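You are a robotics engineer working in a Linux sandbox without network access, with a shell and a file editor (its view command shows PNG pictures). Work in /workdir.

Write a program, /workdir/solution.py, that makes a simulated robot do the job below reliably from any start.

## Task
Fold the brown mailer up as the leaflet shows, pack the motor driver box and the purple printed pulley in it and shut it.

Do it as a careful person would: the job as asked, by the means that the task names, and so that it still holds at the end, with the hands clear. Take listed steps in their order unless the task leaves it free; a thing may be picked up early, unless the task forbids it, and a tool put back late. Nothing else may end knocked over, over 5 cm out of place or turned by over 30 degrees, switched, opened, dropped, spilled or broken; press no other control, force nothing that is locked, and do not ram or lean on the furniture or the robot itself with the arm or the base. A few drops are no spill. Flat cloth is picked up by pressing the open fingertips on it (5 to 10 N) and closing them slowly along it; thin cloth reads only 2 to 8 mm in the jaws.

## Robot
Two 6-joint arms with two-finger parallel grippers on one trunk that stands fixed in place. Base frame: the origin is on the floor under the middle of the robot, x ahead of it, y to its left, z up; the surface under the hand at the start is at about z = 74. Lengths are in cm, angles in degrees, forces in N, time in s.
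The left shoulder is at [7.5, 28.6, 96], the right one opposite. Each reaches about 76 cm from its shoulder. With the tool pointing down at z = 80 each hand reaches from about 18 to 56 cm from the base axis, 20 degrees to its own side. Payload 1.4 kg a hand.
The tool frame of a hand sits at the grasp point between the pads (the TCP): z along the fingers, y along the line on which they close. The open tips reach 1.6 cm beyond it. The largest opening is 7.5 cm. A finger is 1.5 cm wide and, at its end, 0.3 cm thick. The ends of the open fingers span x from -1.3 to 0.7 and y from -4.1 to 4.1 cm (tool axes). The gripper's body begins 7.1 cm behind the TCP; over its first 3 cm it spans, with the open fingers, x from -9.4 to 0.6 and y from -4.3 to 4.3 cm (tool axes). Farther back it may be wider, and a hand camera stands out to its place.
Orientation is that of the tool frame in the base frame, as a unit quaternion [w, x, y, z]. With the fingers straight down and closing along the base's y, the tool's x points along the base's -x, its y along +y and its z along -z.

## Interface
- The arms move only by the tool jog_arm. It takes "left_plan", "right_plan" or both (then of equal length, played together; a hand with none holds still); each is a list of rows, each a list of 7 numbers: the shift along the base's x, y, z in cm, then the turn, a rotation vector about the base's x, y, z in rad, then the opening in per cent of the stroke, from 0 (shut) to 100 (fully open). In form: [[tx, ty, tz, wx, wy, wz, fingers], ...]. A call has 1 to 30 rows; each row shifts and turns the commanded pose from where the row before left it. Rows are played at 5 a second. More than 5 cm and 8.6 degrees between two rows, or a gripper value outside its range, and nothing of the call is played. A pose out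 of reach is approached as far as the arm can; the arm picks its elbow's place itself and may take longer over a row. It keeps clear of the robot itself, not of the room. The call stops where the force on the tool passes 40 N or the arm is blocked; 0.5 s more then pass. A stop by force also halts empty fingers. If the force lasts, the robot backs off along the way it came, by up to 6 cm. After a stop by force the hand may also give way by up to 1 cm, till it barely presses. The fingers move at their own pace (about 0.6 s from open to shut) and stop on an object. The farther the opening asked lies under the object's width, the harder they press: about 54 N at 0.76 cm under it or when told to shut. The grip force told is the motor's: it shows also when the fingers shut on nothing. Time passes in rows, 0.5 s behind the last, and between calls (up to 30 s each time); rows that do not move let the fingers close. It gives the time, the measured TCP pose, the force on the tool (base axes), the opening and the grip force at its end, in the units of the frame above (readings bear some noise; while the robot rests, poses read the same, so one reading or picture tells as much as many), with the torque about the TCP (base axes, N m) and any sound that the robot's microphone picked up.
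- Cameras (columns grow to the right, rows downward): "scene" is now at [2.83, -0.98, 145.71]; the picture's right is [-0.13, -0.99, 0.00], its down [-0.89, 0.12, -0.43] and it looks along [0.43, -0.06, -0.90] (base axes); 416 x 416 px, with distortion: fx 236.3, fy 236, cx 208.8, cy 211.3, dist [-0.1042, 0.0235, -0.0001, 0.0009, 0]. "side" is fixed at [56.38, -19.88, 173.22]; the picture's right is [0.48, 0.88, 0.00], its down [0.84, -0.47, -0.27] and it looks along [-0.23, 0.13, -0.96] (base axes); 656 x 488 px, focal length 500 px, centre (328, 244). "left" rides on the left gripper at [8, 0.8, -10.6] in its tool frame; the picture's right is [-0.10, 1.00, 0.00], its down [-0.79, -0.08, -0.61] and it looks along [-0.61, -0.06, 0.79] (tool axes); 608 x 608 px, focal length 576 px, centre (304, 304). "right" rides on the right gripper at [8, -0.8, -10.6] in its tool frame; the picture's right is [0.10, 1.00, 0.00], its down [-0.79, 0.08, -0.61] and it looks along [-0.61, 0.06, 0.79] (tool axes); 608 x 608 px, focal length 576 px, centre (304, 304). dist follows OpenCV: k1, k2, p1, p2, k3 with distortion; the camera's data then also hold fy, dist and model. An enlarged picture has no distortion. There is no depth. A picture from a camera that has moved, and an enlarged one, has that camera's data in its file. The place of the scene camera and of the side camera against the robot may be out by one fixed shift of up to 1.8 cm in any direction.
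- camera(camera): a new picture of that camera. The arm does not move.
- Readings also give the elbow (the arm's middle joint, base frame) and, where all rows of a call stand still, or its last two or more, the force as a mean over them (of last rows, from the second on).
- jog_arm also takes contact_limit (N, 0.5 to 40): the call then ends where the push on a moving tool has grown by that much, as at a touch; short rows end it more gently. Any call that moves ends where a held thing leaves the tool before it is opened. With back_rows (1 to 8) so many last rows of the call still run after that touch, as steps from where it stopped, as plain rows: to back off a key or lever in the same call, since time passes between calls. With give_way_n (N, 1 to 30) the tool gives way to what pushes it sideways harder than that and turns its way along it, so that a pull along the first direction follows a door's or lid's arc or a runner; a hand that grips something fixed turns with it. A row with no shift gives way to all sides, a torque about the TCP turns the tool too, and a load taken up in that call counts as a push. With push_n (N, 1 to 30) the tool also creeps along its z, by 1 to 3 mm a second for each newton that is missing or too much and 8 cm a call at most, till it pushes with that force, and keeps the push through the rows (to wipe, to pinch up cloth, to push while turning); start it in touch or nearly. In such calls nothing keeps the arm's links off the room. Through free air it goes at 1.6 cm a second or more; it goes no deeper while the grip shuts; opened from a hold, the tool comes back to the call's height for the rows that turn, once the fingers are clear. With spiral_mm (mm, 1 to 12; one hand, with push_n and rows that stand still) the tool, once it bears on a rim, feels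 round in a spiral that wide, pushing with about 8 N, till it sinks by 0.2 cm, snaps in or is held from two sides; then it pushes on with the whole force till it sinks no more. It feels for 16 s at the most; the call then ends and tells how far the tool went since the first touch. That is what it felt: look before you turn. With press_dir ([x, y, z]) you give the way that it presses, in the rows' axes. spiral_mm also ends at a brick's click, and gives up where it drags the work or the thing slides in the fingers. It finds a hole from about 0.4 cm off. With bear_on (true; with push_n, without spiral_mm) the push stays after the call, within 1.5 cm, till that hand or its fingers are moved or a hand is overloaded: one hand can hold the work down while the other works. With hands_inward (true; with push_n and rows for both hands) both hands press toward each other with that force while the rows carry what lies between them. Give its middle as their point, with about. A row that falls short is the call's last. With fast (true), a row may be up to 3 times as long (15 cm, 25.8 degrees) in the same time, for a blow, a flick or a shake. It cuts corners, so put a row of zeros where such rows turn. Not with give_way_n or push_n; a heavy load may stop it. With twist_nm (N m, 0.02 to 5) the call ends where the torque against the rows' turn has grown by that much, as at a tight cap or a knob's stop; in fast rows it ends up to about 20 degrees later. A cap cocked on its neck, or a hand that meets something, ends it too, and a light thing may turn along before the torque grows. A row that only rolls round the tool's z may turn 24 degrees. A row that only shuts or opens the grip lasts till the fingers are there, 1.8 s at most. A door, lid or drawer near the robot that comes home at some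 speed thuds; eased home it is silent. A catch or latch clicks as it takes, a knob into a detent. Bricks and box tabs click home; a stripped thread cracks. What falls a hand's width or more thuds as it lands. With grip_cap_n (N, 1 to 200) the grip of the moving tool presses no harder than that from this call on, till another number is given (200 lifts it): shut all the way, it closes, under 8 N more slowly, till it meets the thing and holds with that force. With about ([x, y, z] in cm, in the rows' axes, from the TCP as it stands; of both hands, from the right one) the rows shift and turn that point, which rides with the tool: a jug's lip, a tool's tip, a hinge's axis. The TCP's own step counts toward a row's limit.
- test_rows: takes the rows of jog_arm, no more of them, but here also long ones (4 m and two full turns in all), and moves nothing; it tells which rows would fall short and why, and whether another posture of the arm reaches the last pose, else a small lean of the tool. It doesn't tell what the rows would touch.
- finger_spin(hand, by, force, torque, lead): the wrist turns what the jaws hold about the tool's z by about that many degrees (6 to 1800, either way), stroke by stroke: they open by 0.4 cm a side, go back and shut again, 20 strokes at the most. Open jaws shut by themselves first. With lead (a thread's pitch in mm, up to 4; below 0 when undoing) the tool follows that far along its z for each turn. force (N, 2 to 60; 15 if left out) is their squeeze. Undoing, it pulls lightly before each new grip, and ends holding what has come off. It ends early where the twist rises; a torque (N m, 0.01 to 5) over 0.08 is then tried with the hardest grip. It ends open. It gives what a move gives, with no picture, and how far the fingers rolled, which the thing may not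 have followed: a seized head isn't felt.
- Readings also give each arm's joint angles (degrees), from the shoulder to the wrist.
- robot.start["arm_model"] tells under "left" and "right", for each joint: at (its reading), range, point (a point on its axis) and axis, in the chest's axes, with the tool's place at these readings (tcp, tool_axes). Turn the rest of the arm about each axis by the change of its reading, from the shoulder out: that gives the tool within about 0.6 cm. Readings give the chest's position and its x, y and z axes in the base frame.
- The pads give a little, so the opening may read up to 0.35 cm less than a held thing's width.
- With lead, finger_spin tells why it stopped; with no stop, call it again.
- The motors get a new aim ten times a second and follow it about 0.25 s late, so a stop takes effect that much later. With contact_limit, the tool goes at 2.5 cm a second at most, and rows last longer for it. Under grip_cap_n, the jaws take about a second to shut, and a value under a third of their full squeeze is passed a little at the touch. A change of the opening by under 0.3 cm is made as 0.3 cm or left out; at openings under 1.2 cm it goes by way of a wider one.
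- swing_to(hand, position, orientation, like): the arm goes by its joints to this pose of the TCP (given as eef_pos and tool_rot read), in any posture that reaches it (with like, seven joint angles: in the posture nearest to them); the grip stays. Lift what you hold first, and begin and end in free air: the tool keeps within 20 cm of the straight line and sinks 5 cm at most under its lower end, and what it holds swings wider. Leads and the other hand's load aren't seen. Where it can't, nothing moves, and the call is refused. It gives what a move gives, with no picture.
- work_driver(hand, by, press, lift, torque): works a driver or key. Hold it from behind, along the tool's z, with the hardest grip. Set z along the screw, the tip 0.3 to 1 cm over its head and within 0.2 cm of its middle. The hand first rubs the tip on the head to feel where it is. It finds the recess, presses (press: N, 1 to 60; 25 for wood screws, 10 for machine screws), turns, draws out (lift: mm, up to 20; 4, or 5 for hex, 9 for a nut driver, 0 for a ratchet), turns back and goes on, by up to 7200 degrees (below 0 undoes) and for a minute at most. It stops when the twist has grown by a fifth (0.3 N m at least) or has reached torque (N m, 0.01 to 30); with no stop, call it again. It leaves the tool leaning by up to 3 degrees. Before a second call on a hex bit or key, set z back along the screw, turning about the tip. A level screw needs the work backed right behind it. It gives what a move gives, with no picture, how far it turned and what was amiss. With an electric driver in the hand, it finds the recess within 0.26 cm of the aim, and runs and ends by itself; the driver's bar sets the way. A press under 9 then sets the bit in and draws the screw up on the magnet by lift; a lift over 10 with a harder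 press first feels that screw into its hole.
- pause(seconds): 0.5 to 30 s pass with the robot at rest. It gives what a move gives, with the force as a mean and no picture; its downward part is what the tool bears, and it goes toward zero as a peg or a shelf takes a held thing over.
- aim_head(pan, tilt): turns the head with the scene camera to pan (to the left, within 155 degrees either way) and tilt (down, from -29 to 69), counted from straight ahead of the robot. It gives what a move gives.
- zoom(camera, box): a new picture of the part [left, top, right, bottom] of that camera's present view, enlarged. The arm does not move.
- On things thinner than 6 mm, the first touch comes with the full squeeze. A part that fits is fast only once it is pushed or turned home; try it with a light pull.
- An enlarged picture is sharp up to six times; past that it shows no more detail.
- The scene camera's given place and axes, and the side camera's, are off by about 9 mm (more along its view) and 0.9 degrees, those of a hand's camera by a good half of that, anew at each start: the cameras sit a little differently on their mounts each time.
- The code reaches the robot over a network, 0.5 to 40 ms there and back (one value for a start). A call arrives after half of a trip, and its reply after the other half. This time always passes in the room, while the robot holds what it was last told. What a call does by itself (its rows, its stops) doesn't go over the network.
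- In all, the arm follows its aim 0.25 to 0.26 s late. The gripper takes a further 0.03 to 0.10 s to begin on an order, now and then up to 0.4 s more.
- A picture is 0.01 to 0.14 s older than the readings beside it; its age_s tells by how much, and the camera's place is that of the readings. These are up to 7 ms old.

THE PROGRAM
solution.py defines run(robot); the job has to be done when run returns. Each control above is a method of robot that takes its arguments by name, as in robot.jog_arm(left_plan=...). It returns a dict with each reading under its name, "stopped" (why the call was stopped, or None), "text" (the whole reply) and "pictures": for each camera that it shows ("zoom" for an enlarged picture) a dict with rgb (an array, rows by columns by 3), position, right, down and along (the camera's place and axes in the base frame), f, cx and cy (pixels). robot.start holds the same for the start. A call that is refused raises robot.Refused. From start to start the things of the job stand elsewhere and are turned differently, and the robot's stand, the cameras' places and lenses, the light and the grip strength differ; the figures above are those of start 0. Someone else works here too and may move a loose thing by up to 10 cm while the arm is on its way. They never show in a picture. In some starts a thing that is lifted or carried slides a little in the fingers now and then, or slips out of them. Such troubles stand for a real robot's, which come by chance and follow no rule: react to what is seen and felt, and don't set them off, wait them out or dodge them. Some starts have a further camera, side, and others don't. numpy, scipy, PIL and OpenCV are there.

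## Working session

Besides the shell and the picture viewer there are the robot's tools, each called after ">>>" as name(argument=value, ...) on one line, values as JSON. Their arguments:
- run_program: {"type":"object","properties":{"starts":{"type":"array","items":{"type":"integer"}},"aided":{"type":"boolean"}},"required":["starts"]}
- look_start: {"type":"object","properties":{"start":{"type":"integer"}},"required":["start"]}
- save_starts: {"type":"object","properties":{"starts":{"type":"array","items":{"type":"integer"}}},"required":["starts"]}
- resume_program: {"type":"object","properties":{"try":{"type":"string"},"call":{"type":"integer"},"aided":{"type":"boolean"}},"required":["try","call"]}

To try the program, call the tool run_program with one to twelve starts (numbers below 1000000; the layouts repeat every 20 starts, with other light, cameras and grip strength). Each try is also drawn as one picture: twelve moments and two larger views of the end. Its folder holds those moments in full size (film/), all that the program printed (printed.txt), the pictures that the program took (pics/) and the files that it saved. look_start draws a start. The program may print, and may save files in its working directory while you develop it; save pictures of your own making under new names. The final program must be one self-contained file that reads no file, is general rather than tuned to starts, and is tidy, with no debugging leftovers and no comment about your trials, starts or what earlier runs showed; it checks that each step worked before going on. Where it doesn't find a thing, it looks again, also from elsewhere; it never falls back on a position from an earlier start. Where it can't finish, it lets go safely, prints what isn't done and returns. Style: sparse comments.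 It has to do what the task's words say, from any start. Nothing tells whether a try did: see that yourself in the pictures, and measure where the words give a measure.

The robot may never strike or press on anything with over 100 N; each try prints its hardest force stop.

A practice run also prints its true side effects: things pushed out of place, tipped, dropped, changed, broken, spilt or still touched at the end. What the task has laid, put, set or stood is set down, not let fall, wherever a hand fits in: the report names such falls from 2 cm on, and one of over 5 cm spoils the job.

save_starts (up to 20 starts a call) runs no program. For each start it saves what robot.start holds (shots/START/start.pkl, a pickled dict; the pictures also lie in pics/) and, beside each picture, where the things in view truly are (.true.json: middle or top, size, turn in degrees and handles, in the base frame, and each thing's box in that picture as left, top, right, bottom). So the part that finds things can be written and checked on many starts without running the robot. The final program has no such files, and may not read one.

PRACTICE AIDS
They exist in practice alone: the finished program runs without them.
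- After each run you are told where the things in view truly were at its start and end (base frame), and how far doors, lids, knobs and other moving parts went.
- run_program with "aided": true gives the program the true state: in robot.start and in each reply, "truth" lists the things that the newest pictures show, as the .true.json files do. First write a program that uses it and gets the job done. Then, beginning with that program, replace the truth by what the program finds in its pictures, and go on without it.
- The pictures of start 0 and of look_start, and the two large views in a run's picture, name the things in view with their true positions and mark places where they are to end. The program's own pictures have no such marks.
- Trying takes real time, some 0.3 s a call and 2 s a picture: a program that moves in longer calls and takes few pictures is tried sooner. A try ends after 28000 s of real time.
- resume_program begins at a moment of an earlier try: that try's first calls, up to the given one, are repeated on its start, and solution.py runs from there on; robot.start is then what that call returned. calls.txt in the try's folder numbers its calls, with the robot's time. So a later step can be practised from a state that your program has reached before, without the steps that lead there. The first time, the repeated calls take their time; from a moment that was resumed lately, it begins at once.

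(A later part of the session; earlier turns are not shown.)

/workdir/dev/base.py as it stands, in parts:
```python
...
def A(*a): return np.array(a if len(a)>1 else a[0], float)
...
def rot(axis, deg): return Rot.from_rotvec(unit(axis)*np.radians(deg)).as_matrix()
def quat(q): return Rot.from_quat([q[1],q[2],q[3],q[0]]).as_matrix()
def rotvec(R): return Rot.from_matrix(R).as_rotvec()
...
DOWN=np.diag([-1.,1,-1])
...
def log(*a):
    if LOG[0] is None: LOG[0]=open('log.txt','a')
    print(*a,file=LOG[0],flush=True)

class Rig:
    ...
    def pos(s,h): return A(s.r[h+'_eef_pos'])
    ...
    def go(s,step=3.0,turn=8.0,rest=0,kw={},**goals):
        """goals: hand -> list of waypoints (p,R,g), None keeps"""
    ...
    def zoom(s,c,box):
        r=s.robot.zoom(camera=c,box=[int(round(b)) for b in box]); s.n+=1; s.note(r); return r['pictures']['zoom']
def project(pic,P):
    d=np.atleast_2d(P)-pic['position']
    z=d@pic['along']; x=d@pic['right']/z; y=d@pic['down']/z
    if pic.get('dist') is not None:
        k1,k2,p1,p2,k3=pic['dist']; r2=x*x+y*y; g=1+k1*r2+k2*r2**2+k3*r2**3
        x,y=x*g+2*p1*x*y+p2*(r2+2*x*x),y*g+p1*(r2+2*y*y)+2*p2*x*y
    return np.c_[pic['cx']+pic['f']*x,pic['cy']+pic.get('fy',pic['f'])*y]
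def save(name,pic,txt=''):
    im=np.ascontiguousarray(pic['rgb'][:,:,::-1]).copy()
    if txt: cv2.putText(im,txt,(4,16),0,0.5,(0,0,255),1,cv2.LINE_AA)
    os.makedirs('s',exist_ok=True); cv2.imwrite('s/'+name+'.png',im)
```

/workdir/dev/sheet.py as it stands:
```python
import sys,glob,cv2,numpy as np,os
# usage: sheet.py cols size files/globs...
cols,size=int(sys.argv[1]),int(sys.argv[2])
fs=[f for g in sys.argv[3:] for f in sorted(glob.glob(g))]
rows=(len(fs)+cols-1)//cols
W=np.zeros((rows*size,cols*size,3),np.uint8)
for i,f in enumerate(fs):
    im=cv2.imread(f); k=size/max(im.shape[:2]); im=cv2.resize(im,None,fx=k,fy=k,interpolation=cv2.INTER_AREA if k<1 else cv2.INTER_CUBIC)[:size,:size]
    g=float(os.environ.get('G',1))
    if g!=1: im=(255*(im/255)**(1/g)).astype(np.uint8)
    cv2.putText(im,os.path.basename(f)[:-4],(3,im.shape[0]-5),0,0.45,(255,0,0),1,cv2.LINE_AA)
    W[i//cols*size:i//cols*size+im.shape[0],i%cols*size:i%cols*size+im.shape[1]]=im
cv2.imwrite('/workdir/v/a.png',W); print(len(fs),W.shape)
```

>>> run_program(starts=[3])

```text
start 3: the program ran to its end; ended at 17 s after 16 calls; force stops 0; side effects: none; picture: runs/005_start3/film.png
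truly, at the start (base frame, cm): brown mailer middle [30.6, 7.0, 74.1], turned -103.0 degrees; motor driver box middle [47.5, 45.5, 74.9], turned 92.0 degrees; brown mailer inside top [31.0, 6.9, 74.3], turned -103.0 degrees; purple printed pulley middle [45.7, -17.6, 74.8], turned 167.0 degrees; teal t-shirt middle [56.9, -37.0, 77.5], its own corners (two of the hem, then the upper outer ends) [[48.8, -36.6, 74.2], [56.4, -34.7, 74.1], [58.5, -46.9, 74.1], [50.8, -29.7, 74.3]], the middle of its top edge [66.1, -42.3, 74.2], 17% lying open; brown mailer left inner wall middle [34.9, 25.3, 74.1], turned to 0.0 degrees (shut 90.0, open 0.0); brown mailer left front ear middle [25.2, 20.0, 74.1], turned to -0.0 degrees (shut 90.0, open 0.0); brown mailer left wall top middle [34.2, 22.2, 74.1], turned to 0.0 degrees (shut 90.0, open 0.0); napkin middle [54.6, 58.8, 76.2], its own corners [[44.9, 60.8, 75.0], [49.1, 50.5, 74.1], [51.6, 51.9, 74.1], [65.3, 68.3, 74.1]], 23% lying open; brown mailer right inner wall middle [26.2, -11.3, 74.1], turned to 0.0 degrees (shut 90.0, open 0.0); brown mailer left outer wall middle [33.4, 19.0, 74.1], turned to -0.0 degrees (shut 90.0, open 0.0); brown mailer right wall top middle [27.0, -8.1, 74.1], turned to 0.0 degrees (shut 90.0, open 0.0); brown mailer right lid wing middle [44.3, -6.9, 74.1], turned to 0.0 degrees (shut 90.0, open 0.0); brown mailer right back ear middle [36.0, -5.9, 74.1], turned to 0.0 degrees (shut 90.0, open 0.0)
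truly, at the end (base frame, cm): brown mailer middle [30.6, 7.0, 74.1], turned -103.0 degrees; motor driver box middle [47.5, 45.5, 74.9], turned 92.0 degrees; brown mailer inside top [31.0, 6.9, 74.3], turned -103.0 degrees; purple printed pulley middle [45.7, -17.6, 74.8], turned 167.0 degrees; brown mailer left back ear middle [41.2, 16.2, 74.1], turned to 0.0 degrees (shut 90.0, open 0.0); brown mailer left outer wall middle [33.4, 19.0, 74.1], turned to -0.0 degrees (shut 90.0, open 0.0); brown mailer back wall middle [38.7, 5.1, 74.1], turned to -0.0 degrees (shut 90.0, open 0.0); brown mailer left wall top middle [34.2, 22.2, 74.1], turned to 0.0 degrees (shut 90.0, open 0.0); brown mailer left inner wall middle [34.9, 25.3, 74.1], turned to 0.0 degrees (shut 90.0, open 0.0); brown mailer left front ear middle [25.2, 20.0, 74.1], turned to -0.0 degrees (shut 90.0, open 0.0); brown mailer left lid wing middle [49.1, 13.3, 74.1], turned to 0.0 degrees (shut 90.0, open 0.0); brown mailer front wall middle [22.5, 8.9, 74.1], turned to 0.0 degrees (shut 90.0, open 0.0); brown mailer lid middle [46.7, 3.2, 74.1], turned to -0.0 degrees (shut 90.0, open 0.0); brown mailer right back ear middle [36.0, -5.9, 74.1], turned to 0.0 degrees (shut 90.0, open 0.0); brown mailer right outer wall middle [27.7, -4.9, 74.1], turned to -0.0 degrees (shut 90.0, open 0.0); brown mailer right lid wing middle [44.3, -6.9, 74.1], turned to 0.0 degrees (shut 90.0, open 0.0)
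truly, parts that move: brown mailer left inner wall turns from 90 (shut) to 0 (open) degrees: 0 at the start, 0 to 0 on the way, 0 at the end; brown mailer left front ear turns from 90 (shut) to 0 (open) degrees: -0 at the start, -0 to -0 on the way, -0 at the end; brown mailer left wall top turns from 90 (shut) to 0 (open) degrees: 0 at the start, 0 to 0 on the way, 0 at the end; brown mailer right inner wall turns from 90 (shut) to 0 (open) degrees: 0 at the start, 0 to 0 on the way, 0 at the end; brown mailer left outer wall turns from 90 (shut) to 0 (open) degrees: -0 at the start, -0 to -0 on the way, -0 at the end; brown mailer right wall top turns from 90 (shut) to 0 (open) degrees: 0 at the start, 0 to 0 on the way, 0 at the end; brown mailer right lid wing turns from 90 (shut) to 0 (open) degrees: 0 at the start, 0 to 0 on the way, 0 at the end; brown mailer right back ear turns from 90 (shut) to 0 (open) degrees: 0 at the start, 0 to 0 on the way, 0 at the end
```

```bash
cd /workdir; cat runs/005_start3/log.txt; python3 - <<'E'
import sys; sys.path.insert(0,'dev')
from base import *
import pickle
D=pickle.load(open('runs/005_start3/D.pkl','rb'))
os.makedirs('v/g',exist_ok=True)
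for n,(pic,p,R) in D.items():
    im=cv2.resize(pic['rgb'][:,:,::-1],None,fx=1.5,fy=1.5,interpolation=cv2.INTER_CUBIC); im=(255*(im/255)**(1/1.5)).astype(np.uint8)
    ax=0 if n in 'ab' else 1
    st=2 if n in 'ac' else 1
    for i in range(-14,13,st):
        for z in range(-26,4,st):
            v=A(0,0,z); v[ax]=i
            q=project(pic,p+R@v)[0]*1.5
            cv2.circle(im,tuple(int(a) for a in q),2 if (i==0 or z==0) else 1,(0,0,255) if (i==0 or z==0) else (0,255,255),-1)
    cv2.imwrite(f'v/g/{n}.png',im)
E
python3 dev/sheet.py 3 624 'v/g/[a-e].png' runs/005_start3/s/h.png
```

```text
a l p[ 36.34   5.15 100.12] e[0.34 0.15 0.12] r[ 0.1 -0.1  0.7] F[ 2.6  0.2 -0.1] w0.0 q[ 14.  18. 133. -60.  14.  55.]
b l p[ 36.34   5.15 100.12] e[0.34 0.15 0.12] r[ 0.1 -0.1  0.7] F[ 2.6  0.2 -0.1] w0.0 q[ 14.  18. 133. -60.  14.  55.]
   !! 8.7 None ['left hand out of reach, approached as far as the arm can: row 10 (row 10: joint 6 at its end (1 is at the shoulder); short by 0.1 cm and 5.0 degrees)']
c l p[36.07  5.21 99.78] e[ 0.07  0.21 -0.22] r[  2.1 -18.6  -0.8] F[ 0.9 -0.7 -1.1] w0.0 q[ 14.  25. 134. -60.  13. 118.]
d l p[36.07  5.21 99.78] e[ 0.07  0.21 -0.22] r[  2.1 -18.6  -0.8] F[ 0.9 -0.7 -1.1] w0.0 q[ 14.  25. 134. -60.  13. 118.]
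e l p[36.07  5.25 99.94] e[ 0.07  0.25 -0.06] r[  1.8 -19.3  -0.7] F[-0.2  0.3  0.1] w7.47 q[ 14.  25. 134. -61.  13. 118.]
f l p[36.06  5.23 99.93] e[ 0.06  0.23 -0.07] r[  1.8 -19.3  -0.7] F[-0.4 -0.1 -0.4] w1.53 q[ 14.  25. 134. -61.  13. 118.]
   !! 14.3 None ['left hand out of reach, approached as far as the arm can: row 7 (row 7: joint 4 at its end (1 is at the shoulder); short by 1.5 cm and 7.0 degrees)']
l p[35.99 14.75 96.86] e[ -0.01 -20.25   6.86] r[-6.2 79.  12.7] F[-1.3  0.3  0. ] w3.73 q[ -1.  37.  95.  88.   8. -51.]
l p[36.13 12.85 86.17] e[  0.13 -20.15   7.17] r[-6.6 58.5 54. ] F[1.4 0.2 0.9] w7.5 q[  8.  29. 111.  36.  40.  -2.]
6 (1248, 1872, 3)
```

View /workdir/v/a.png

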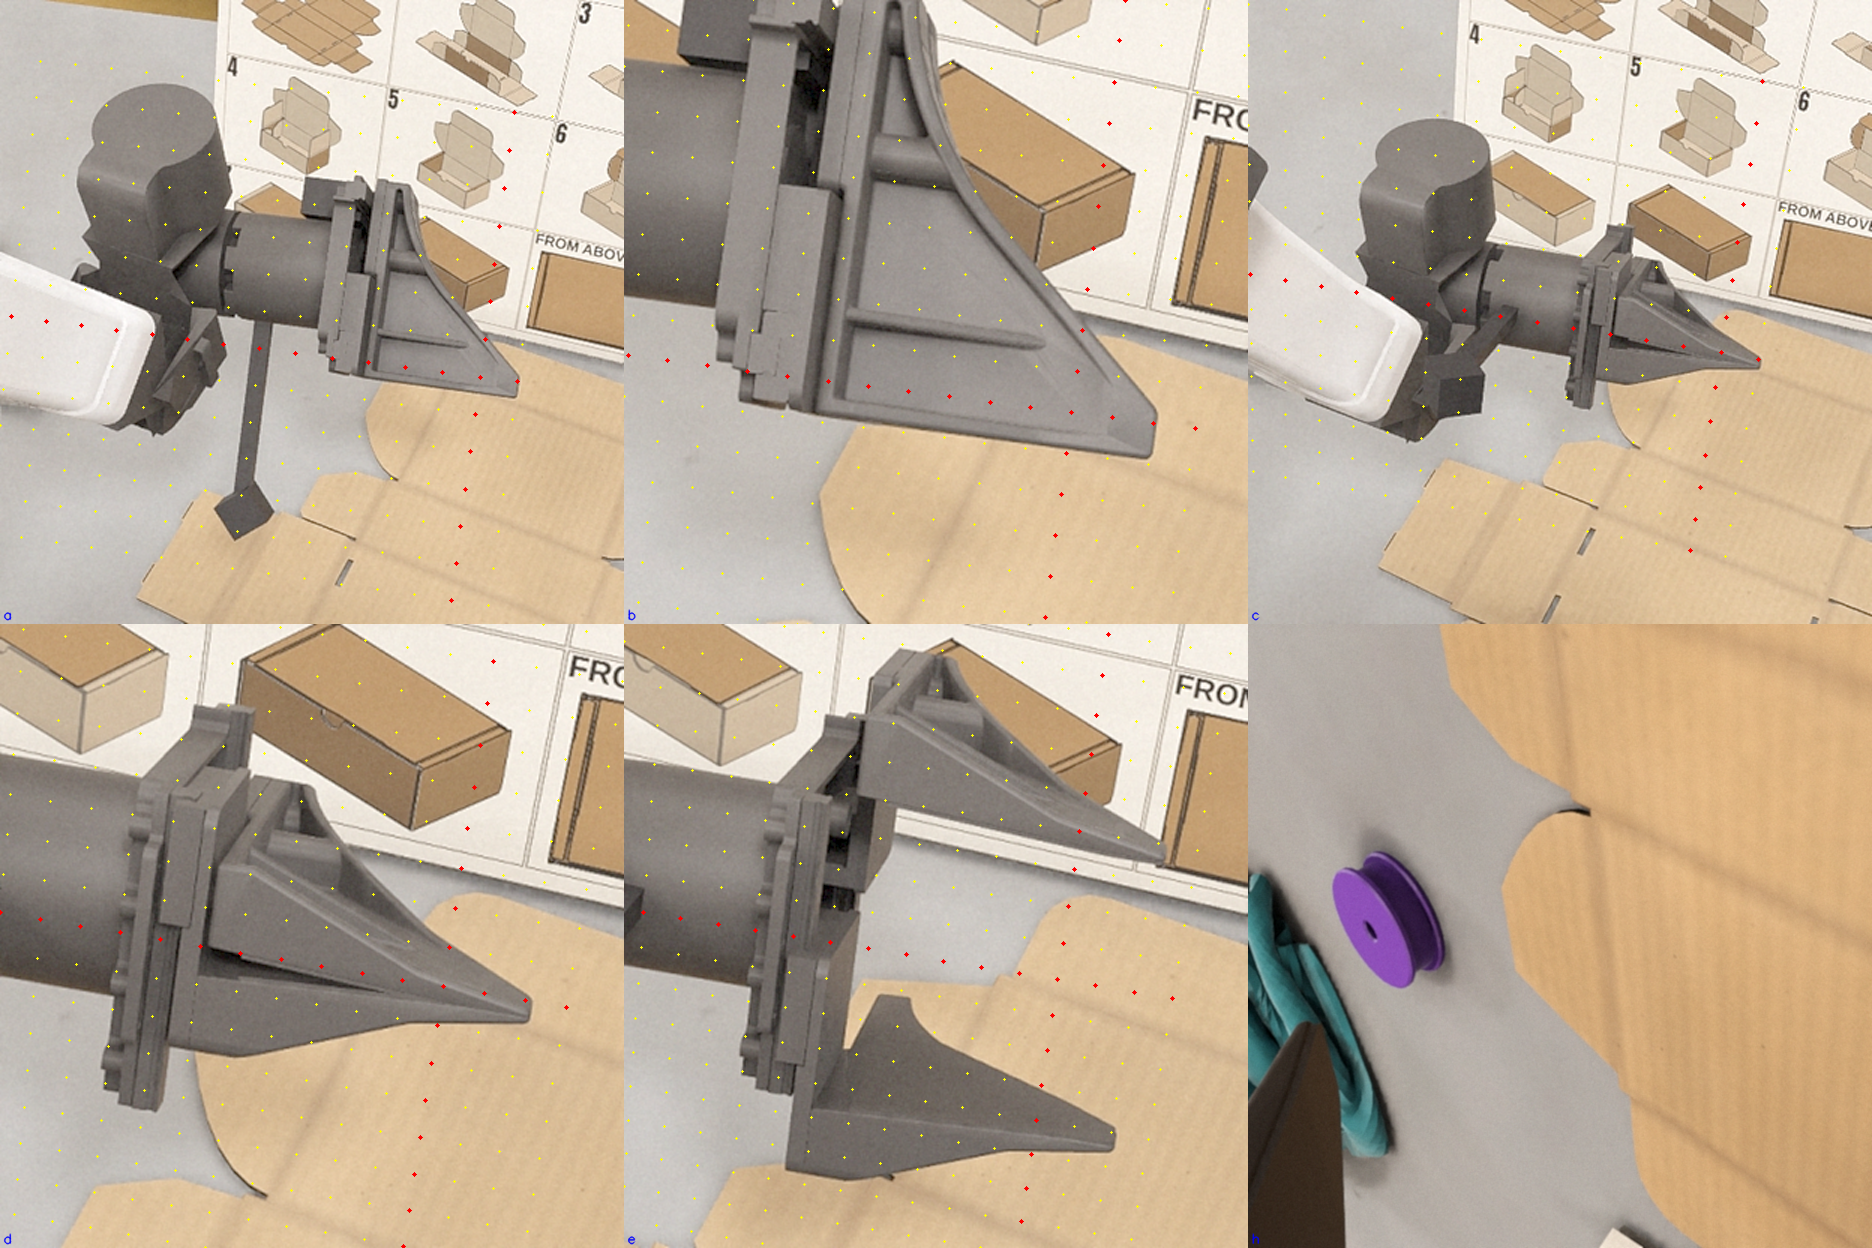

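```bash
cd /workdir; cat >> dev/base.py <<'E'

# ---- kinematics (right arm; the left is its mirror image)
MIR=np.diag([1.,-1,1])
LO=A(-148,-88,2,-88,2,-118); HI=A(173,118,175,88,178,118)
def fk(h,q):
    q1,q2,q3,q4,q5,q6=q
    R=rot(Z,q1); p=A(6,-30,96)+R@A(2,0,0); pts=[p]
    R=R@rot(Y,q2); p=p+R@A(0,0,26.4); pts.append(p)
    R=R@rot(Y,q3); p=p+R@A(-6,0,24.5); pts.append(p)
    R=R@rot(Y,q4); p=p+R@A(0,0,7.4); pts.append(p); R4=R
    R=R@rot(X,q5-90)@rot(Z,q6); p=p+R@A(4.42,0,16.63); pts.append(p)
    if h=='left': return MIR@p,MIR@R@MIR,[MIR@a for a in pts],MIR@R4@MIR
    return p,R,pts,R4
def ik(h,p,R):
    if h=='left': p,R=MIR@p,MIR@R@MIR
    w=p-R@A(4.42,0,16.63)-A(6,-30,96)
    q1=np.degrees(np.arctan2(w[1],w[0])); R1=rot(Z,q1)
    w=R1.T@w-A(2,0,0); z=R1.T@R[:,2]
    b=np.degrees(np.arctan2(z[0],z[2]))%360; q5=90-np.degrees(np.arcsin(z[1]))
    w=w-7.4*A(np.sin(np.radians(b)),0,np.cos(np.radians(b)))
    d=np.hypot(w[0],w[2]); f=np.hypot(24.5,6)
    c=(d*d-26.4**2-f*f)/(2*26.4*f)
    if abs(c)>1: return None
    e=np.arccos(c)
    q2=np.degrees(np.arctan2(w[0],w[2])-np.arctan2(f*np.sin(e),26.4+f*np.cos(e)))
    q3=np.degrees(e+np.arctan2(6,24.5))
    M=(R1@rot(Y,b)@rot(X,q5-90)).T@R
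    return A(q1,q2,q3,b-q2-q3,q5,np.degrees(np.arctan2(M[1,0],M[0,0])))
def margin(h,p,R):
    q=ik(h,p,R)
    return -99 if q is None else min((q-LO).min(),(HI-q).min())
def tool(head,lean=(0,0)):
    """fingers down, slanted side toward heading `head`; the wrist leans by |lean| degrees toward lean (x,y)"""
    R=rot(Z,head)@DOWN; a=np.hypot(*lean)
    return rot(np.cross(Z,A(*lean,0)),a)@R if a>1e-6 else R
TIP=A(0,0,1.6)
class Mailer:
    def __init__(s,c,yaw): s.c=A(c[0],c[1],74.0); s.R=rot(Z,yaw); s.yaw=yaw
    def p(s,u,v,z): return s.c+s.R@A(u,v,z)
    def loc(s,P): return s.R.T@(P-s.c)
    def pose(s,uvz,R,g=None,tip=TIP):
        R=s.R@R; return (s.p(*uvz)-R@A(tip),R,g)
def true_mailer(g):
    t=g.T['brown mailer']; return Mailer(t['centre'],t['yaw']+90)
def angles(g):
    sh=lambda n:''.join(w[0] if w in('left','right') else w[:2] for w in n.split())
    t=g.T['brown mailer']
    return f"M{t['centre']} {t['yaw']} tilt{t['tilt']} "+' '.join(f"{sh(n)}={t['now']:.0f}" for n,t in sorted(g.T.items()) if 'now' in t and t['t']==g.r['clock'] and abs(t['now'])>=1)
def snap(g,name,m,half=22,cam='scene',at=(0,0,3)):
    pic=g.robot.start['pictures'][cam] if not hasattr(g,'pic0') else g.pic0[cam]
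    P=m.p(*at); c=project(pic,P)[0]; r=half*pic['f']/((P-pic['position'])@pic['along'])
    H,W=(416,416) if cam=='scene' else (488,656)
    save(f'{g.n:03d}_{name}',g.zoom(cam,[max(0,c[0]-r),max(0,c[1]-r),min(W,c[0]+r),min(H,c[1]+r)]))
E
python3 - <<'E'
import sys; sys.path.insert(0,'/workdir/dev')
from base import *
import pickle
for s in (0,3,8):
  d=pickle.load(open(f'/workdir/shots/{s}/start.pkl','rb'))
  for h in('left','right'):
    q=np.delete(A(d[h+'_joint angles']),2); p,R,_,_=fk(h,q)
    print(p-d[h+'_eef_pos'],np.degrees(rotvec(R@quat(d[h+'_tool_rot']).T)),ik(h,p,R)-q)
print(fk('left',[14,18,133,-60,14,55])[:2],fk('left',[8,29,111,36,40,-2])[0])
E
cat > solution.py <<'E'
import sys; sys.path.insert(0,'/workdir/dev')
from base import *
def run(robot):
    g=Rig(robot); m=true_mailer(g)
    L=tool(-90,(0,20)); R=tool(90,(0,0))
    g.go(left=m.pose((0,14,14),L,100),right=m.pose((-12.5,-12,14),R,0))
    g.go(left=m.pose((0,7.5,3),L,100),right=m.pose((-13,-4,3),R,0))
    for z in (1.5,1,0.5,0,-0.5,-1):
        g.go(left=m.pose((0,7.5,z),L),right=m.pose((-13,-4,max(z,-.5)),R)); log(z,g.st('left'),'|',g.st('right'))
    snap(g,'down',m)
    for u in (-12,-11.5,-11,-10.5):
        g.go(right=m.pose((u,-4,-0.3),R)); log(u,g.st('right'),angles(g))
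    for a in (5,10,15,20,30,45,60,75,90,105,120,135):
        r=5.1 if a<40 else 4.6
        g.go(right=m.pose((-5.4-r*np.cos(np.radians(a)),-4,r*np.sin(np.radians(a))),R),step=0.5); log(a,g.st('right'),angles(g))
        if a in(20,45,90,135): snap(g,f'a{a}',m)
    g.go(right=m.pose((-5,-4,9),R),step=0.5); log(angles(g))
    for i in range(3):
        g.go(right=m.pose((-12,-8,12),R),rest=10); log(g.r['clock'],angles(g))
    snap(g,'end',m)
E
```

```text
[-0.04  0.01  0.02] [-0.01 -0.05  0.13] [ 0. -0.  0.  0.  0.  0.]
[ 0.   -0.01  0.01] [-0.05 -0.01 -0.  ] [ 0. -0.  0. -0.  0.  0.]
[-0.06  0.05 -0.03] [-0.05 -0.03 -0.01] [ 0.  0. -0.  0.  0.  0.]
[-0.01 -0.01  0.  ] [-0.01  0.02  0.12] [ 0. -0. -0.  0.  0.  0.]
[-0.03  0.    0.  ] [-0.05 -0.08  0.04] [ 0. -0.  0.  0.  0.  0.]
[ 0.01  0.01 -0.  ] [ 0.04 -0.07 -0.01] [ 0.  0. -0.  0.  0.  0.]
(array([35.99,  4.99, 99.92]), array([[-0.83,  0.56, -0.  ],
       [ 0.  ,  0.  , -1.  ],
       [-0.56, -0.83, -0.  ]])) [35.94 13.03 85.71]
```

>>> run_program(starts=[7], aided=true)

```text
start 7: the program ran to its end; ended at 29 s after 34 calls; force stops 0; side effects: post box is still touched; picture: runs/006_start7/film.png
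truly, at the start (base frame, cm): brown mailer middle [36.4, 7.1, 74.1], turned -90.0 degrees; motor driver box middle [51.8, 38.2, 74.9], turned -108.0 degrees; brown mailer inside top [36.8, 7.1, 74.3], turned -90.0 degrees; purple printed pulley middle [47.6, -22.8, 74.8], turned -163.0 degrees; teal t-shirt middle [61.9, -42.0, 77.5], its own corners (two of the hem, then the upper outer ends) [[53.8, -41.6, 74.2], [61.4, -39.7, 74.1], [63.5, -51.9, 74.1], [55.8, -34.7, 74.3]], the middle of its top edge [71.1, -47.3, 74.2], 17% lying open; napkin middle [59.6, 53.8, 76.2], its own corners [[49.9, 55.8, 75.0], [54.1, 45.5, 74.1], [56.6, 46.9, 74.1], [70.3, 63.3, 74.1]], 23% lying open; brown mailer left inner wall middle [36.4, 25.9, 74.1], turned to 0.0 degrees (shut 90.0, open 0.0); brown mailer left wall top middle [36.4, 22.7, 74.1], turned to 0.0 degrees (shut 90.0, open 0.0); brown mailer right inner wall middle [36.4, -11.7, 74.1], turned to 0.0 degrees (shut 90.0, open 0.0); brown mailer left outer wall middle [36.4, 19.4, 74.1], turned to -0.0 degrees (shut 90.0, open 0.0); brown mailer right wall top middle [36.4, -8.5, 74.1], turned to 0.0 degrees (shut 90.0, open 0.0); brown mailer left front ear middle [28.2, 18.5, 74.1], turned to -0.0 degrees (shut 90.0, open 0.0)
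truly, at the end (base frame, cm): brown mailer middle [36.9, 7.1, 74.1], turned -88.0 degrees; motor driver box middle [51.8, 38.2, 74.9], turned -108.0 degrees; brown mailer inside top [37.3, 7.1, 74.3], turned -88.0 degrees; purple printed pulley middle [47.6, -22.8, 74.8], turned -163.0 degrees; brown mailer left outer wall middle [36.4, 19.4, 74.2], turned to 0.0 degrees (shut 90.0, open 0.0); brown mailer left wall top middle [36.3, 22.7, 74.2], turned to -0.0 degrees (shut 90.0, open 0.0); brown mailer left back ear middle [44.7, 18.8, 74.2], turned to 0.0 degrees (shut 90.0, open 0.0); brown mailer left front ear middle [28.3, 18.1, 74.2], turned to 0.0 degrees (shut 90.0, open 0.0); brown mailer right front ear middle [29.1, -4.6, 74.2], turned to 0.0 degrees (shut 90.0, open 0.0); brown mailer left inner wall middle [36.2, 25.9, 74.2], turned to -0.0 degrees (shut 90.0, open 0.0); brown mailer front wall middle [28.6, 6.8, 74.2], turned to 1.0 degrees (shut 90.0, open 0.0); brown mailer back wall middle [45.3, 7.4, 74.2], turned to -0.0 degrees (shut 90.0, open 0.0); brown mailer left lid wing middle [53.1, 18.1, 74.2], turned to 0.0 degrees (shut 90.0, open 0.0); brown mailer right outer wall middle [37.4, -5.2, 74.2], turned to 0.0 degrees (shut 90.0, open 0.0); brown mailer right wall top middle [37.5, -8.5, 74.2], turned to -0.0 degrees (shut 90.0, open 0.0); brown mailer lid middle [53.4, 7.7, 74.1], turned to 0.0 degrees (shut 90.0, open 0.0)
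truly, parts that move: brown mailer left inner wall turns from 90 (shut) to 0 (open) degrees: 0 at the start, 0 to 0 on the way, -0 at the end; brown mailer left wall top turns from 90 (shut) to 0 (open) degrees: 0 at the start, 0 to 0 on the way, -0 at the end; brown mailer right inner wall turns from 90 (shut) to 0 (open) degrees: 0 at the start, 0 to 0 on the way, -0 at the end; brown mailer left outer wall turns from 90 (shut) to 0 (open) degrees: -0 at the start, -0 to -0 on the way, 0 at the end; brown mailer right wall top turns from 90 (shut) to 0 (open) degrees: 0 at the start, 0 to 0 on the way, -0 at the end; brown mailer left front ear turns from 90 (shut) to 0 (open) degrees: -0 at the start, -0 to -0 on the way, 0 at the end; brown mailer right front ear turns from 90 (shut) to 0 (open) degrees: -0 at the start, -0 to -0 on the way, 0 at the end; brown mailer left back ear turns from 90 (shut) to 0 (open) degrees: 0 at the start, 0 to 0 on the way, 0 at the end
```

```bash
cd /workdir; cat runs/006_start7/log.txt; G=1.3 python3 dev/sheet.py 3 416 'runs/006_start7/s/*'
```

```text
1.5 l p[36.47 15.23 77.24] e[0.07 0.08 0.24] r[-0.4  0.2 -0. ] F[-0.7  0.5  2.4] w7.5 q[ 23.  28. 121.  23.  71. -65.] | r p[23.63  3.16 77.54] e[0.23 0.06 0.44] r[0.4 0.1 0. ] F[ 1.1  4.  -1. ] w0.0 q[ 65.  43.  93.  43.  90. -25.]
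1 l p[36.53 15.23 76.79] e[0.13 0.08 0.29] r[-0.5  0.1  0.1] F[ 1.8 -0.5  1.9] w7.5 q[ 23.  28. 121.  22.  71. -65.] | r p[23.54  3.22 77.03] e[0.14 0.12 0.43] r[ 0.3 -0.   0.2] F[ 1.  -0.5  1.4] w0.0 q[ 65.  44.  93.  42.  90. -25.]
0.5 l p[36.45 15.17 76.25] e[0.05 0.02 0.25] r[-0.4  0.2 -0. ] F[-0.3  0.1  0. ] w7.5 q[ 23.  29. 121.  21.  71. -65.] | r p[23.49  3.12 76.54] e[0.09 0.02 0.44] r[ 0.3 -0.   0.2] F[-1.1  1.   1.1] w0.0 q[ 65.  44.  94.  42.  90. -25.]
0 l p[36.53 15.17 75.91] e[0.13 0.02 0.41] r[-0.5  0.1  0.1] F[-3.1 -0.2  3.2] w7.5 q[ 23.  30. 121.  20.  71. -65.] | r p[23.53  3.12 75.9 ] e[0.13 0.02 0.3 ] r[0.2 0.1 0.2] F[ 0.9 -0.6  1.1] w0.0 q[ 65.  45.  94.  41.  90. -25.]
-0.5 l p[36.51 15.14 75.88] e[ 0.11 -0.01  0.88] r[-0.5  0.1  0.1] F[-1.5  0.1  6. ] w7.5 q[ 23.  30. 121.  20.  71. -65.] | r p[23.53  3.14 75.71] e[0.13 0.04 0.61] r[ 0.3 -0.   0.2] F[-1.2  0.1  3.2] w0.0 q[ 65.  46.  94.  40.  90. -25.]
-1 l p[36.51 15.15 75.85] e[0.11 0.   1.35] r[-0.5  0.1  0.1] F[-2.   1.6 10.9] w7.5 q[ 23.  30. 121.  20.  71. -65.] | r p[23.53  3.14 75.72] e[0.13 0.04 0.62] r[ 0.3 -0.   0.2] F[-1.4 -0.9  3. ] w0.0 q[ 65.  46.  94.  40.  90. -25.]
-12 r p[23.84  3.05 75.71] e[-0.56 -0.05  0.41] r[-0.2  0.6  0.3] F[-2.7 -3.4  1.2] w0.0 q[ 64.  46.  93.  42.  90. -26.] M[36.4, 7.1, 74.1] -90.0 tilt0 
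-11.5 r p[24.21  2.99 75.7 ] e[-0.69 -0.11  0.4 ] r[-0.2  1.1  0.2] F[-2.2 -1.2  1.6] w0.0 q[ 64.  47.  92.  42.  89. -26.] M[36.4, 7.1, 74.1] -90.0 tilt0 
-11 r p[24.51  2.89 75.71] e[-0.89 -0.21  0.41] r[-0.5  1.5  0.2] F[-2.3 -0.3  0.8] w0.0 q[ 63.  47.  91.  43.  89. -27.] M[36.5, 7.1, 74.1] -90.0 tilt0 
-10.5 r p[24.81  2.71 75.68] e[-1.09 -0.39  0.38] r[-0.7  2.   0.2] F[-2.7 -2.   1.4] w0.0 q[ 63.  47.  91.  43.  88. -28.] M[36.7, 7.1, 74.1] -89.0 tilt0 
5 r p[25.04  2.59 75.89] e[-0.88 -0.51 -0.15] r[-0.8  2.1  0. ] F[-1.6 -1.  -1.3] w0.0 q[ 62.  47.  90.  44.  88. -28.] M[36.9, 7.1, 74.1] -88.0 tilt0 
   !! 14.0 None ['right hand out of reach, approached as far as the arm can: row 1 (row 1: the arm would meet the other arm; short by 0.4 cm and 0.0 degrees)']
10 r p[25.05  2.59 75.86] e[-0.93 -0.51 -0.63] r[-0.8  2.1  0. ] F[-1.4 -2.  -0.8] w0.0 q[ 62.  47.  90.  44.  88. -28.] M[36.9, 7.1, 74.1] -88.0 tilt0 
   !! 14.7 None ['right hand out of reach, approached as far as the arm can: row 1 (row 1: the arm would meet the other arm; short by 0.5 cm and 0.0 degrees)']
15 r p[25.05  2.59 75.87] e[-1.02 -0.51 -1.05] r[-0.8  2.1  0. ] F[-1.6 -1.7  0. ] w0.0 q[ 62.  47.  90.  44.  88. -28.] M[36.9, 7.1, 74.1] -88.0 tilt0 
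   !! 15.4 None ['right hand out of reach, approached as far as the arm can: row 1 (row 1: the arm would meet the other arm; short by 0.4 cm and 0.0 degrees)']
20 r p[25.05  2.59 75.87] e[-1.16 -0.51 -1.47] r[-0.8  2.1  0. ] F[-2.8 -1.9 -1.5] w0.0 q[ 62.  47.  90.  44.  89. -28.] M[36.9, 7.1, 74.1] -88.0 tilt0 
   !! 16.1 None ['right hand out of reach, approached as far as the arm can: row 1 (row 1: the arm would meet the other arm; short by 0.4 cm and 0.0 degrees)']
30 r p[25.06  2.58 75.87] e[-1.52 -0.52 -2.28] r[-0.8  2.1  0. ] F[-2.  -1.  -0.3] w0.0 q[ 62.  47.  90.  44.  89. -28.] M[36.9, 7.1, 74.1] -88.0 tilt0 
   !! 16.9 None ['right hand out of reach, approached as far as the arm can: row 1 (row 1: the arm would meet the other arm; short by 0.5 cm and 0.0 degrees)']
45 r p[25.06  2.58 75.87] e[-2.69 -0.52 -2.98] r[-0.8  2.1  0. ] F[-1.9 -2.2 -0.8] w0.0 q[ 62.  47.  90.  44.  89. -28.] M[36.9, 7.1, 74.1] -88.0 tilt0 
   !! 17.6 None ['right hand out of reach, approached as far as the arm can: row 1 (row 1: the arm would meet the other arm; short by 0.4 cm and 0.0 degrees)']
60 r p[25.06  2.58 75.87] e[-3.64 -0.52 -3.71] r[-0.8  2.1  0. ] F[-2.9 -1.8  0.4] w0.0 q[ 62.  47.  90.  44.  89. -28.] M[36.9, 7.1, 74.1] -88.0 tilt0 
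   !! 18.3 None ['right hand out of reach, approached as far as the arm can: row 1 (row 1: the arm would meet the other arm; short by 0.4 cm and 0.0 degrees)']
75 r p[25.07  2.58 75.87] e[-4.74 -0.52 -4.17] r[-0.8  2.1  0. ] F[-1.8 -1.6 -0.5] w0.0 q[ 62.  47.  90.  44.  89. -28.] M[36.9, 7.1, 74.1] -88.0 tilt0 
   !! 19.1 None ['right hand out of reach, approached as far as the arm can: row 1 (row 1: the arm would meet the other arm; short by 0.4 cm and 0.0 degrees)']
90 r p[25.07  2.58 75.87] e[-5.93 -0.52 -4.33] r[-0.8  2.1  0. ] F[-2.  -1.  -0.4] w0.0 q[ 62.  47.  90.  44.  89. -28.] M[36.9, 7.1, 74.1] -88.0 tilt0 
   !! 19.8 None ['right hand out of reach, approached as far as the arm can: row 1 (row 1: the arm would meet the other arm; short by 0.4 cm and 0.0 degrees)']
105 r p[25.07  2.58 75.87] e[-7.12 -0.52 -4.17] r[-0.8  2.1  0. ] F[-1.4 -1.7 -1.5] w0.0 q[ 62.  47.  90.  44.  89. -28.] M[36.9, 7.1, 74.1] -88.0 tilt0 
   !! 20.5 None ['right hand out of reach, approached as far as the arm can: row 1 (row 1: the arm would meet the other arm; short by 0.4 cm and 0.0 degrees)']
120 r p[25.07  2.58 75.87] e[-8.23 -0.52 -3.71] r[-0.8  2.1  0. ] F[-2.  -1.3 -0.2] w0.0 q[ 62.  47.  90.  44.  89. -28.] M[36.9, 7.1, 74.1] -88.0 tilt0 
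   !! 21.2 None ['right hand out of reach, approached as far as the arm can: row 1 (row 1: the arm would meet the other arm; short by 0.3 cm and 0.0 degrees)']
135 r p[25.08  2.58 75.89] e[-9.17 -0.52 -2.96] r[-0.8  2.1  0. ] F[-2.7 -2.8  0.2] w0.0 q[ 62.  47.  90.  44.  89. -28.] M[36.9, 7.1, 74.1] -88.0 tilt0 frwa=1
   !! 22.2 None ['right hand out of reach, approached as far as the arm can: row 2 (row 2: the arm would meet the other arm; short by 0.4 cm and 0.0 degrees)']
M[36.9, 7.1, 74.1] -88.0 tilt0 frwa=1
   !! 23.3 None ["right hand out of reach, approached as far as the arm can: row 3 (row 3: the arm would meet the robot's body; short by 2.5 cm and 0.0 degrees)"]
23.3 M[36.9, 7.1, 74.1] -88.0 tilt0 frwa=1
26.0 M[36.9, 7.1, 74.1] -88.0 tilt0 frwa=1
28.8 M[36.9, 7.1, 74.1] -88.0 tilt0 frwa=1
6 (832, 1248, 3)
```

View /workdir/v/a.png

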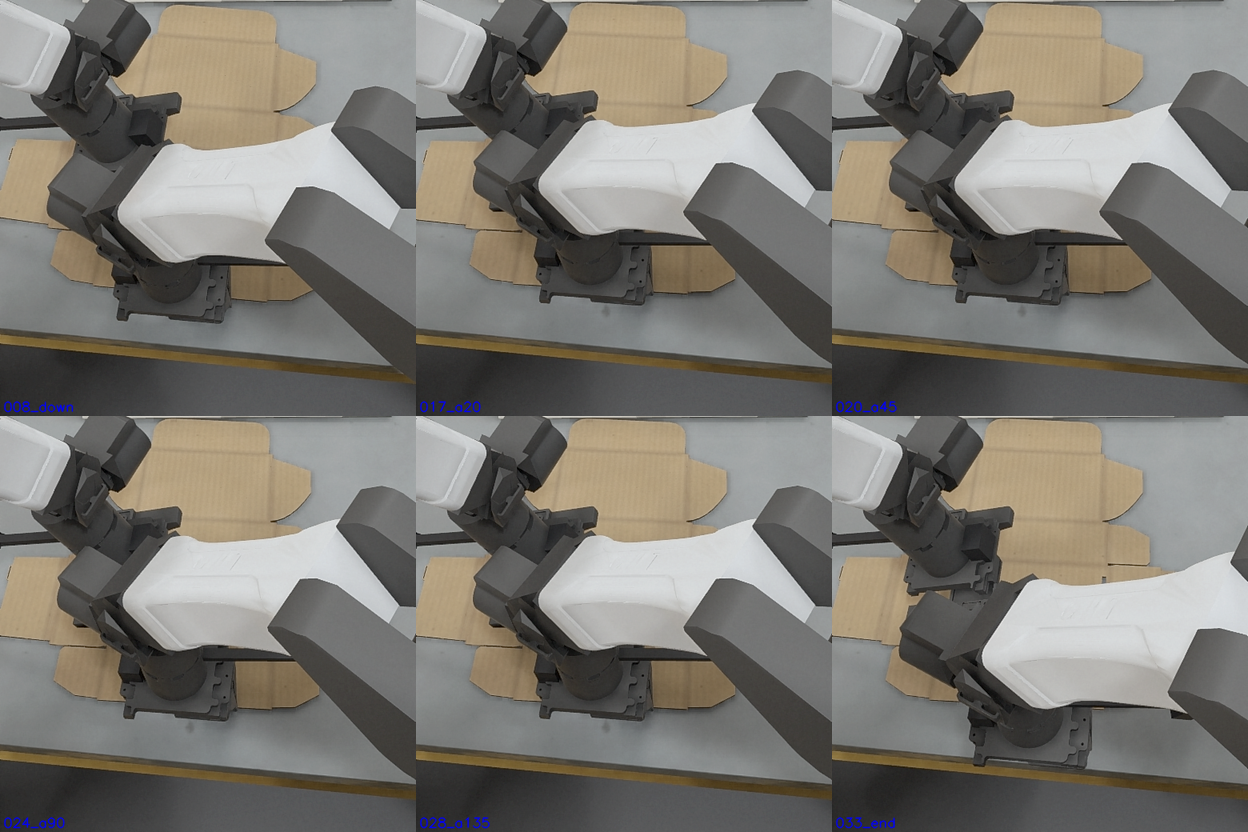

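```bash
cd /workdir; cat >> dev/base.py <<'E'
def lowtip(R,y=0.0):
    """the tip's lowest corner, for tool orientation R"""
    return A(0.65 if R[2,0]<-0.02 else -0.6 if R[2,0]>0.02 else 0,y,1.6)
def brief(g,h):
    c=g.cmd[h]; return f"{h[0]} e{g.pos(h)-c[0]} F{A(g.r[h+'_force'])}"
E
cat > solution.py <<'E'
import sys; sys.path.insert(0,'/workdir/dev')
from base import *
def run(robot):
    g=Rig(robot); m=true_mailer(g)
    L=tool(-90,(0,35)); R=tool(90,(0,-30)); tl=lowtip(L); tr=lowtip(R,0.3 if R[0,1]>0 else -0.3)
    g.go(left=m.pose((0,14,14),L,100),right=m.pose((-12.5,-12,14),R,0))
    g.go(left=m.pose((0,4,3),L,100,tl),right=m.pose((-13,-4,3),R,0,tr))
    g.go(left=m.pose((0,4,-1.5),L,100,tl),right=m.pose((-13,-4,-.5),R,0,tr),step=1); log(g.st('left'),'|',g.st('right'))
    snap(g,'down',m)
    for u in (-11.5,-10.3):
        g.go(right=m.pose((u,-4,-0.3),R,0,tr)); log(u,brief(g,'right'),angles(g))
    for a in (10,20,30,45,60,75,90,105,120,135):
        r=4.9 if a<40 else 4.6
        g.go(right=m.pose((-5.4-r*np.cos(np.radians(a)),-4,r*np.sin(np.radians(a))),R,0,tr),step=0.5); log(a,brief(g,'right'),angles(g))
        if a in(20,45,90,135): snap(g,f'a{a}',m)
    g.go(right=m.pose((-8,-6,9),R),step=0.5); log(angles(g))
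    for i in range(3):
        g.go(right=m.pose((-10,-12,12),R),rest=10); log(g.r['clock'],angles(g))
    snap(g,'end',m)
E
```

```text
(no output)
```

>>> run_program(starts=[7], aided=true)

```text
start 7: the program ran to its end; ended at 32 s after 25 calls; force stops 0; side effects: post box is still touched; picture: runs/007_start7/film.png
truly, at the start (base frame, cm): brown mailer middle [36.4, 7.1, 74.1], turned -90.0 degrees; motor driver box middle [51.8, 38.2, 74.9], turned -108.0 degrees; brown mailer inside top [36.8, 7.1, 74.3], turned -90.0 degrees; purple printed pulley middle [47.6, -22.8, 74.8], turned -163.0 degrees; teal t-shirt middle [61.9, -42.0, 77.5], its own corners (two of the hem, then the upper outer ends) [[53.8, -41.6, 74.2], [61.4, -39.7, 74.1], [63.5, -51.9, 74.1], [55.8, -34.7, 74.3]], the middle of its top edge [71.1, -47.3, 74.2], 17% lying open; napkin middle [59.6, 53.8, 76.2], its own corners [[49.9, 55.8, 75.0], [54.1, 45.5, 74.1], [56.6, 46.9, 74.1], [70.3, 63.3, 74.1]], 23% lying open; brown mailer left inner wall middle [36.4, 25.9, 74.1], turned to 0.0 degrees (shut 90.0, open 0.0); brown mailer left wall top middle [36.4, 22.7, 74.1], turned to 0.0 degrees (shut 90.0, open 0.0); brown mailer right inner wall middle [36.4, -11.7, 74.1], turned to 0.0 degrees (shut 90.0, open 0.0); brown mailer left outer wall middle [36.4, 19.4, 74.1], turned to -0.0 degrees (shut 90.0, open 0.0); brown mailer right wall top middle [36.4, -8.5, 74.1], turned to 0.0 degrees (shut 90.0, open 0.0); brown mailer left front ear middle [28.2, 18.5, 74.1], turned to -0.0 degrees (shut 90.0, open 0.0)
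truly, at the end (base frame, cm): brown mailer middle [36.6, 6.9, 74.1], turned -89.0 degrees; motor driver box middle [51.8, 38.2, 74.9], turned -108.0 degrees; brown mailer inside top [37.0, 6.9, 74.3], turned -89.0 degrees; purple printed pulley middle [47.6, -22.8, 74.8], turned -163.0 degrees; brown mailer left outer wall middle [36.5, 19.2, 74.2], turned to 0.0 degrees (shut 90.0, open 0.0); brown mailer back wall middle [45.0, 7.0, 74.1], turned to -0.0 degrees (shut 90.0, open 0.0); brown mailer front wall middle [28.3, 6.8, 74.2], turned to 0.2 degrees (shut 90.0, open 0.0); brown mailer left back ear middle [44.7, 18.4, 74.2], turned to 0.0 degrees (shut 90.0, open 0.0); brown mailer left front ear middle [28.3, 18.2, 74.2], turned to 0.0 degrees (shut 90.0, open 0.0); brown mailer left wall top middle [36.4, 22.5, 74.2], turned to -0.0 degrees (shut 90.0, open 0.0); brown mailer right front ear middle [28.5, -4.6, 74.2], turned to 0.0 degrees (shut 90.0, open 0.0); brown mailer left inner wall middle [36.4, 25.7, 74.2], turned to -0.0 degrees (shut 90.0, open 0.0); brown mailer right outer wall middle [36.8, -5.4, 74.2], turned to 0.0 degrees (shut 90.0, open 0.0); brown mailer right wall top middle [36.8, -8.7, 74.2], turned to -0.0 degrees (shut 90.0, open 0.0); brown mailer lid middle [53.2, 7.1, 74.1], turned to 0.0 degrees (shut 90.0, open 0.0); brown mailer right inner wall middle [36.8, -11.9, 74.2], turned to -0.0 degrees (shut 90.0, open 0.0)
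truly, parts that move: brown mailer left inner wall turns from 90 (shut) to 0 (open) degrees: 0 at the start, 0 to 0 on the way, -0 at the end; brown mailer left wall top turns from 90 (shut) to 0 (open) degrees: 0 at the start, 0 to 0 on the way, -0 at the end; brown mailer right inner wall turns from 90 (shut) to 0 (open) degrees: 0 at the start, 0 to 0 on the way, -0 at the end; brown mailer left outer wall turns from 90 (shut) to 0 (open) degrees: -0 at the start, -0 to -0 on the way, 0 at the end; brown mailer right wall top turns from 90 (shut) to 0 (open) degrees: 0 at the start, 0 to 0 on the way, -0 at the end; brown mailer left front ear turns from 90 (shut) to 0 (open) degrees: -0 at the start, -0 to -0 on the way, 0 at the end; brown mailer right front ear turns from 90 (shut) to 0 (open) degrees: -0 at the start, -0 to -0 on the way, 0 at the end; brown mailer left back ear turns from 90 (shut) to 0 (open) degrees: 0 at the start, 0 to 0 on the way, 0 at the end
```

```bash
cd /workdir; cat > dev/last.sh <<'E'
#!/bin/bash
# last.sh cols size [glob]
d=$(ls -d /workdir/runs/* | tail -1); echo $d; cut -c1-${W:-260} $d/log.txt; tail -5 $d/printed.txt
G=${G:-1.3} python3 /workdir/dev/sheet.py ${1:-3} ${2:-416} "$d/s/${3:-*}"
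E
chmod +x dev/last.sh; dev/last.sh
```

```text
/workdir/runs/007_start7
l p[36.82 11.24 75.72] e[ 0.42 -0.25  1.54] r[-1.  -0.2  0.2] F[-2.   2.5 12.2] w7.5 q[ 22.  31. 124.   9.  57. -63.] | r p[23.15  2.92 76.16] e[0.05 0.06 0.95] r[ 0.4 -0.1  0.1] F[-2.7 -4.6 10.7] w0.0 q[ 59.  28. 128.  -3.  75. -28.]
-11.5 r e[-1.11 -0.07  0.74] F[-5.1 -3.7  6.8] M[36.5, 7.0, 74.1] -90.0 tilt0 
-10.3 r e[-2.11 -0.14  0.71] F[-8.1 -5.   9.1] M[36.5, 7.0, 74.1] -90.0 tilt0 
10 r e[-1.11 -0.31 -0.29] F[-1.4 -1.3 -0.4] M[36.5, 7.0, 74.1] -90.0 tilt0 
20 r e[-0.63 -0.28 -0.49] F[-2.4 -0.3 -1.5] M[36.6, 6.9, 74.1] -89.0 tilt0 
30 r e[-0.34 -0.04 -0.4 ] F[-0.6 -0.8 -2.7] M[36.6, 6.9, 74.1] -89.0 tilt0 
45 r e[-0.16 -0.22 -0.44] F[-0.4 -0.3 -1.3] M[36.6, 6.9, 74.1] -89.0 tilt0 
60 r e[-0.06 -0.14 -0.4 ] F[-2.9 -2.6 -0.3] M[36.6, 6.9, 74.1] -89.0 tilt0 
75 r e[-0.01 -0.01 -0.07] F[-2.2 -1.   0.3] M[36.6, 6.9, 74.1] -89.0 tilt0 
90 r e[0.   0.1  0.04] F[-0.9 -1.3  0.8] M[36.6, 6.9, 74.1] -89.0 tilt0 
105 r e[0.01 0.07 0.03] F[-1.5 -1.4 -0.3] M[36.6, 6.9, 74.1] -89.0 tilt0 
120 r e[-0.06  0.03  0.08] F[-1.9 -1.6 -0.6] M[36.6, 6.9, 74.1] -89.0 tilt0 
135 r e[0.01 0.02 0.09] F[-1.2 -2.  -1. ] M[36.6, 6.9, 74.1] -89.0 tilt0 
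M[36.6, 6.9, 74.1] -89.0 tilt0 
26.2 M[36.6, 6.9, 74.1] -89.0 tilt0 
28.9 M[36.6, 6.9, 74.1] -89.0 tilt0 
31.6 M[36.6, 6.9, 74.1] -89.0 tilt0 
6 (832, 1248, 3)
```

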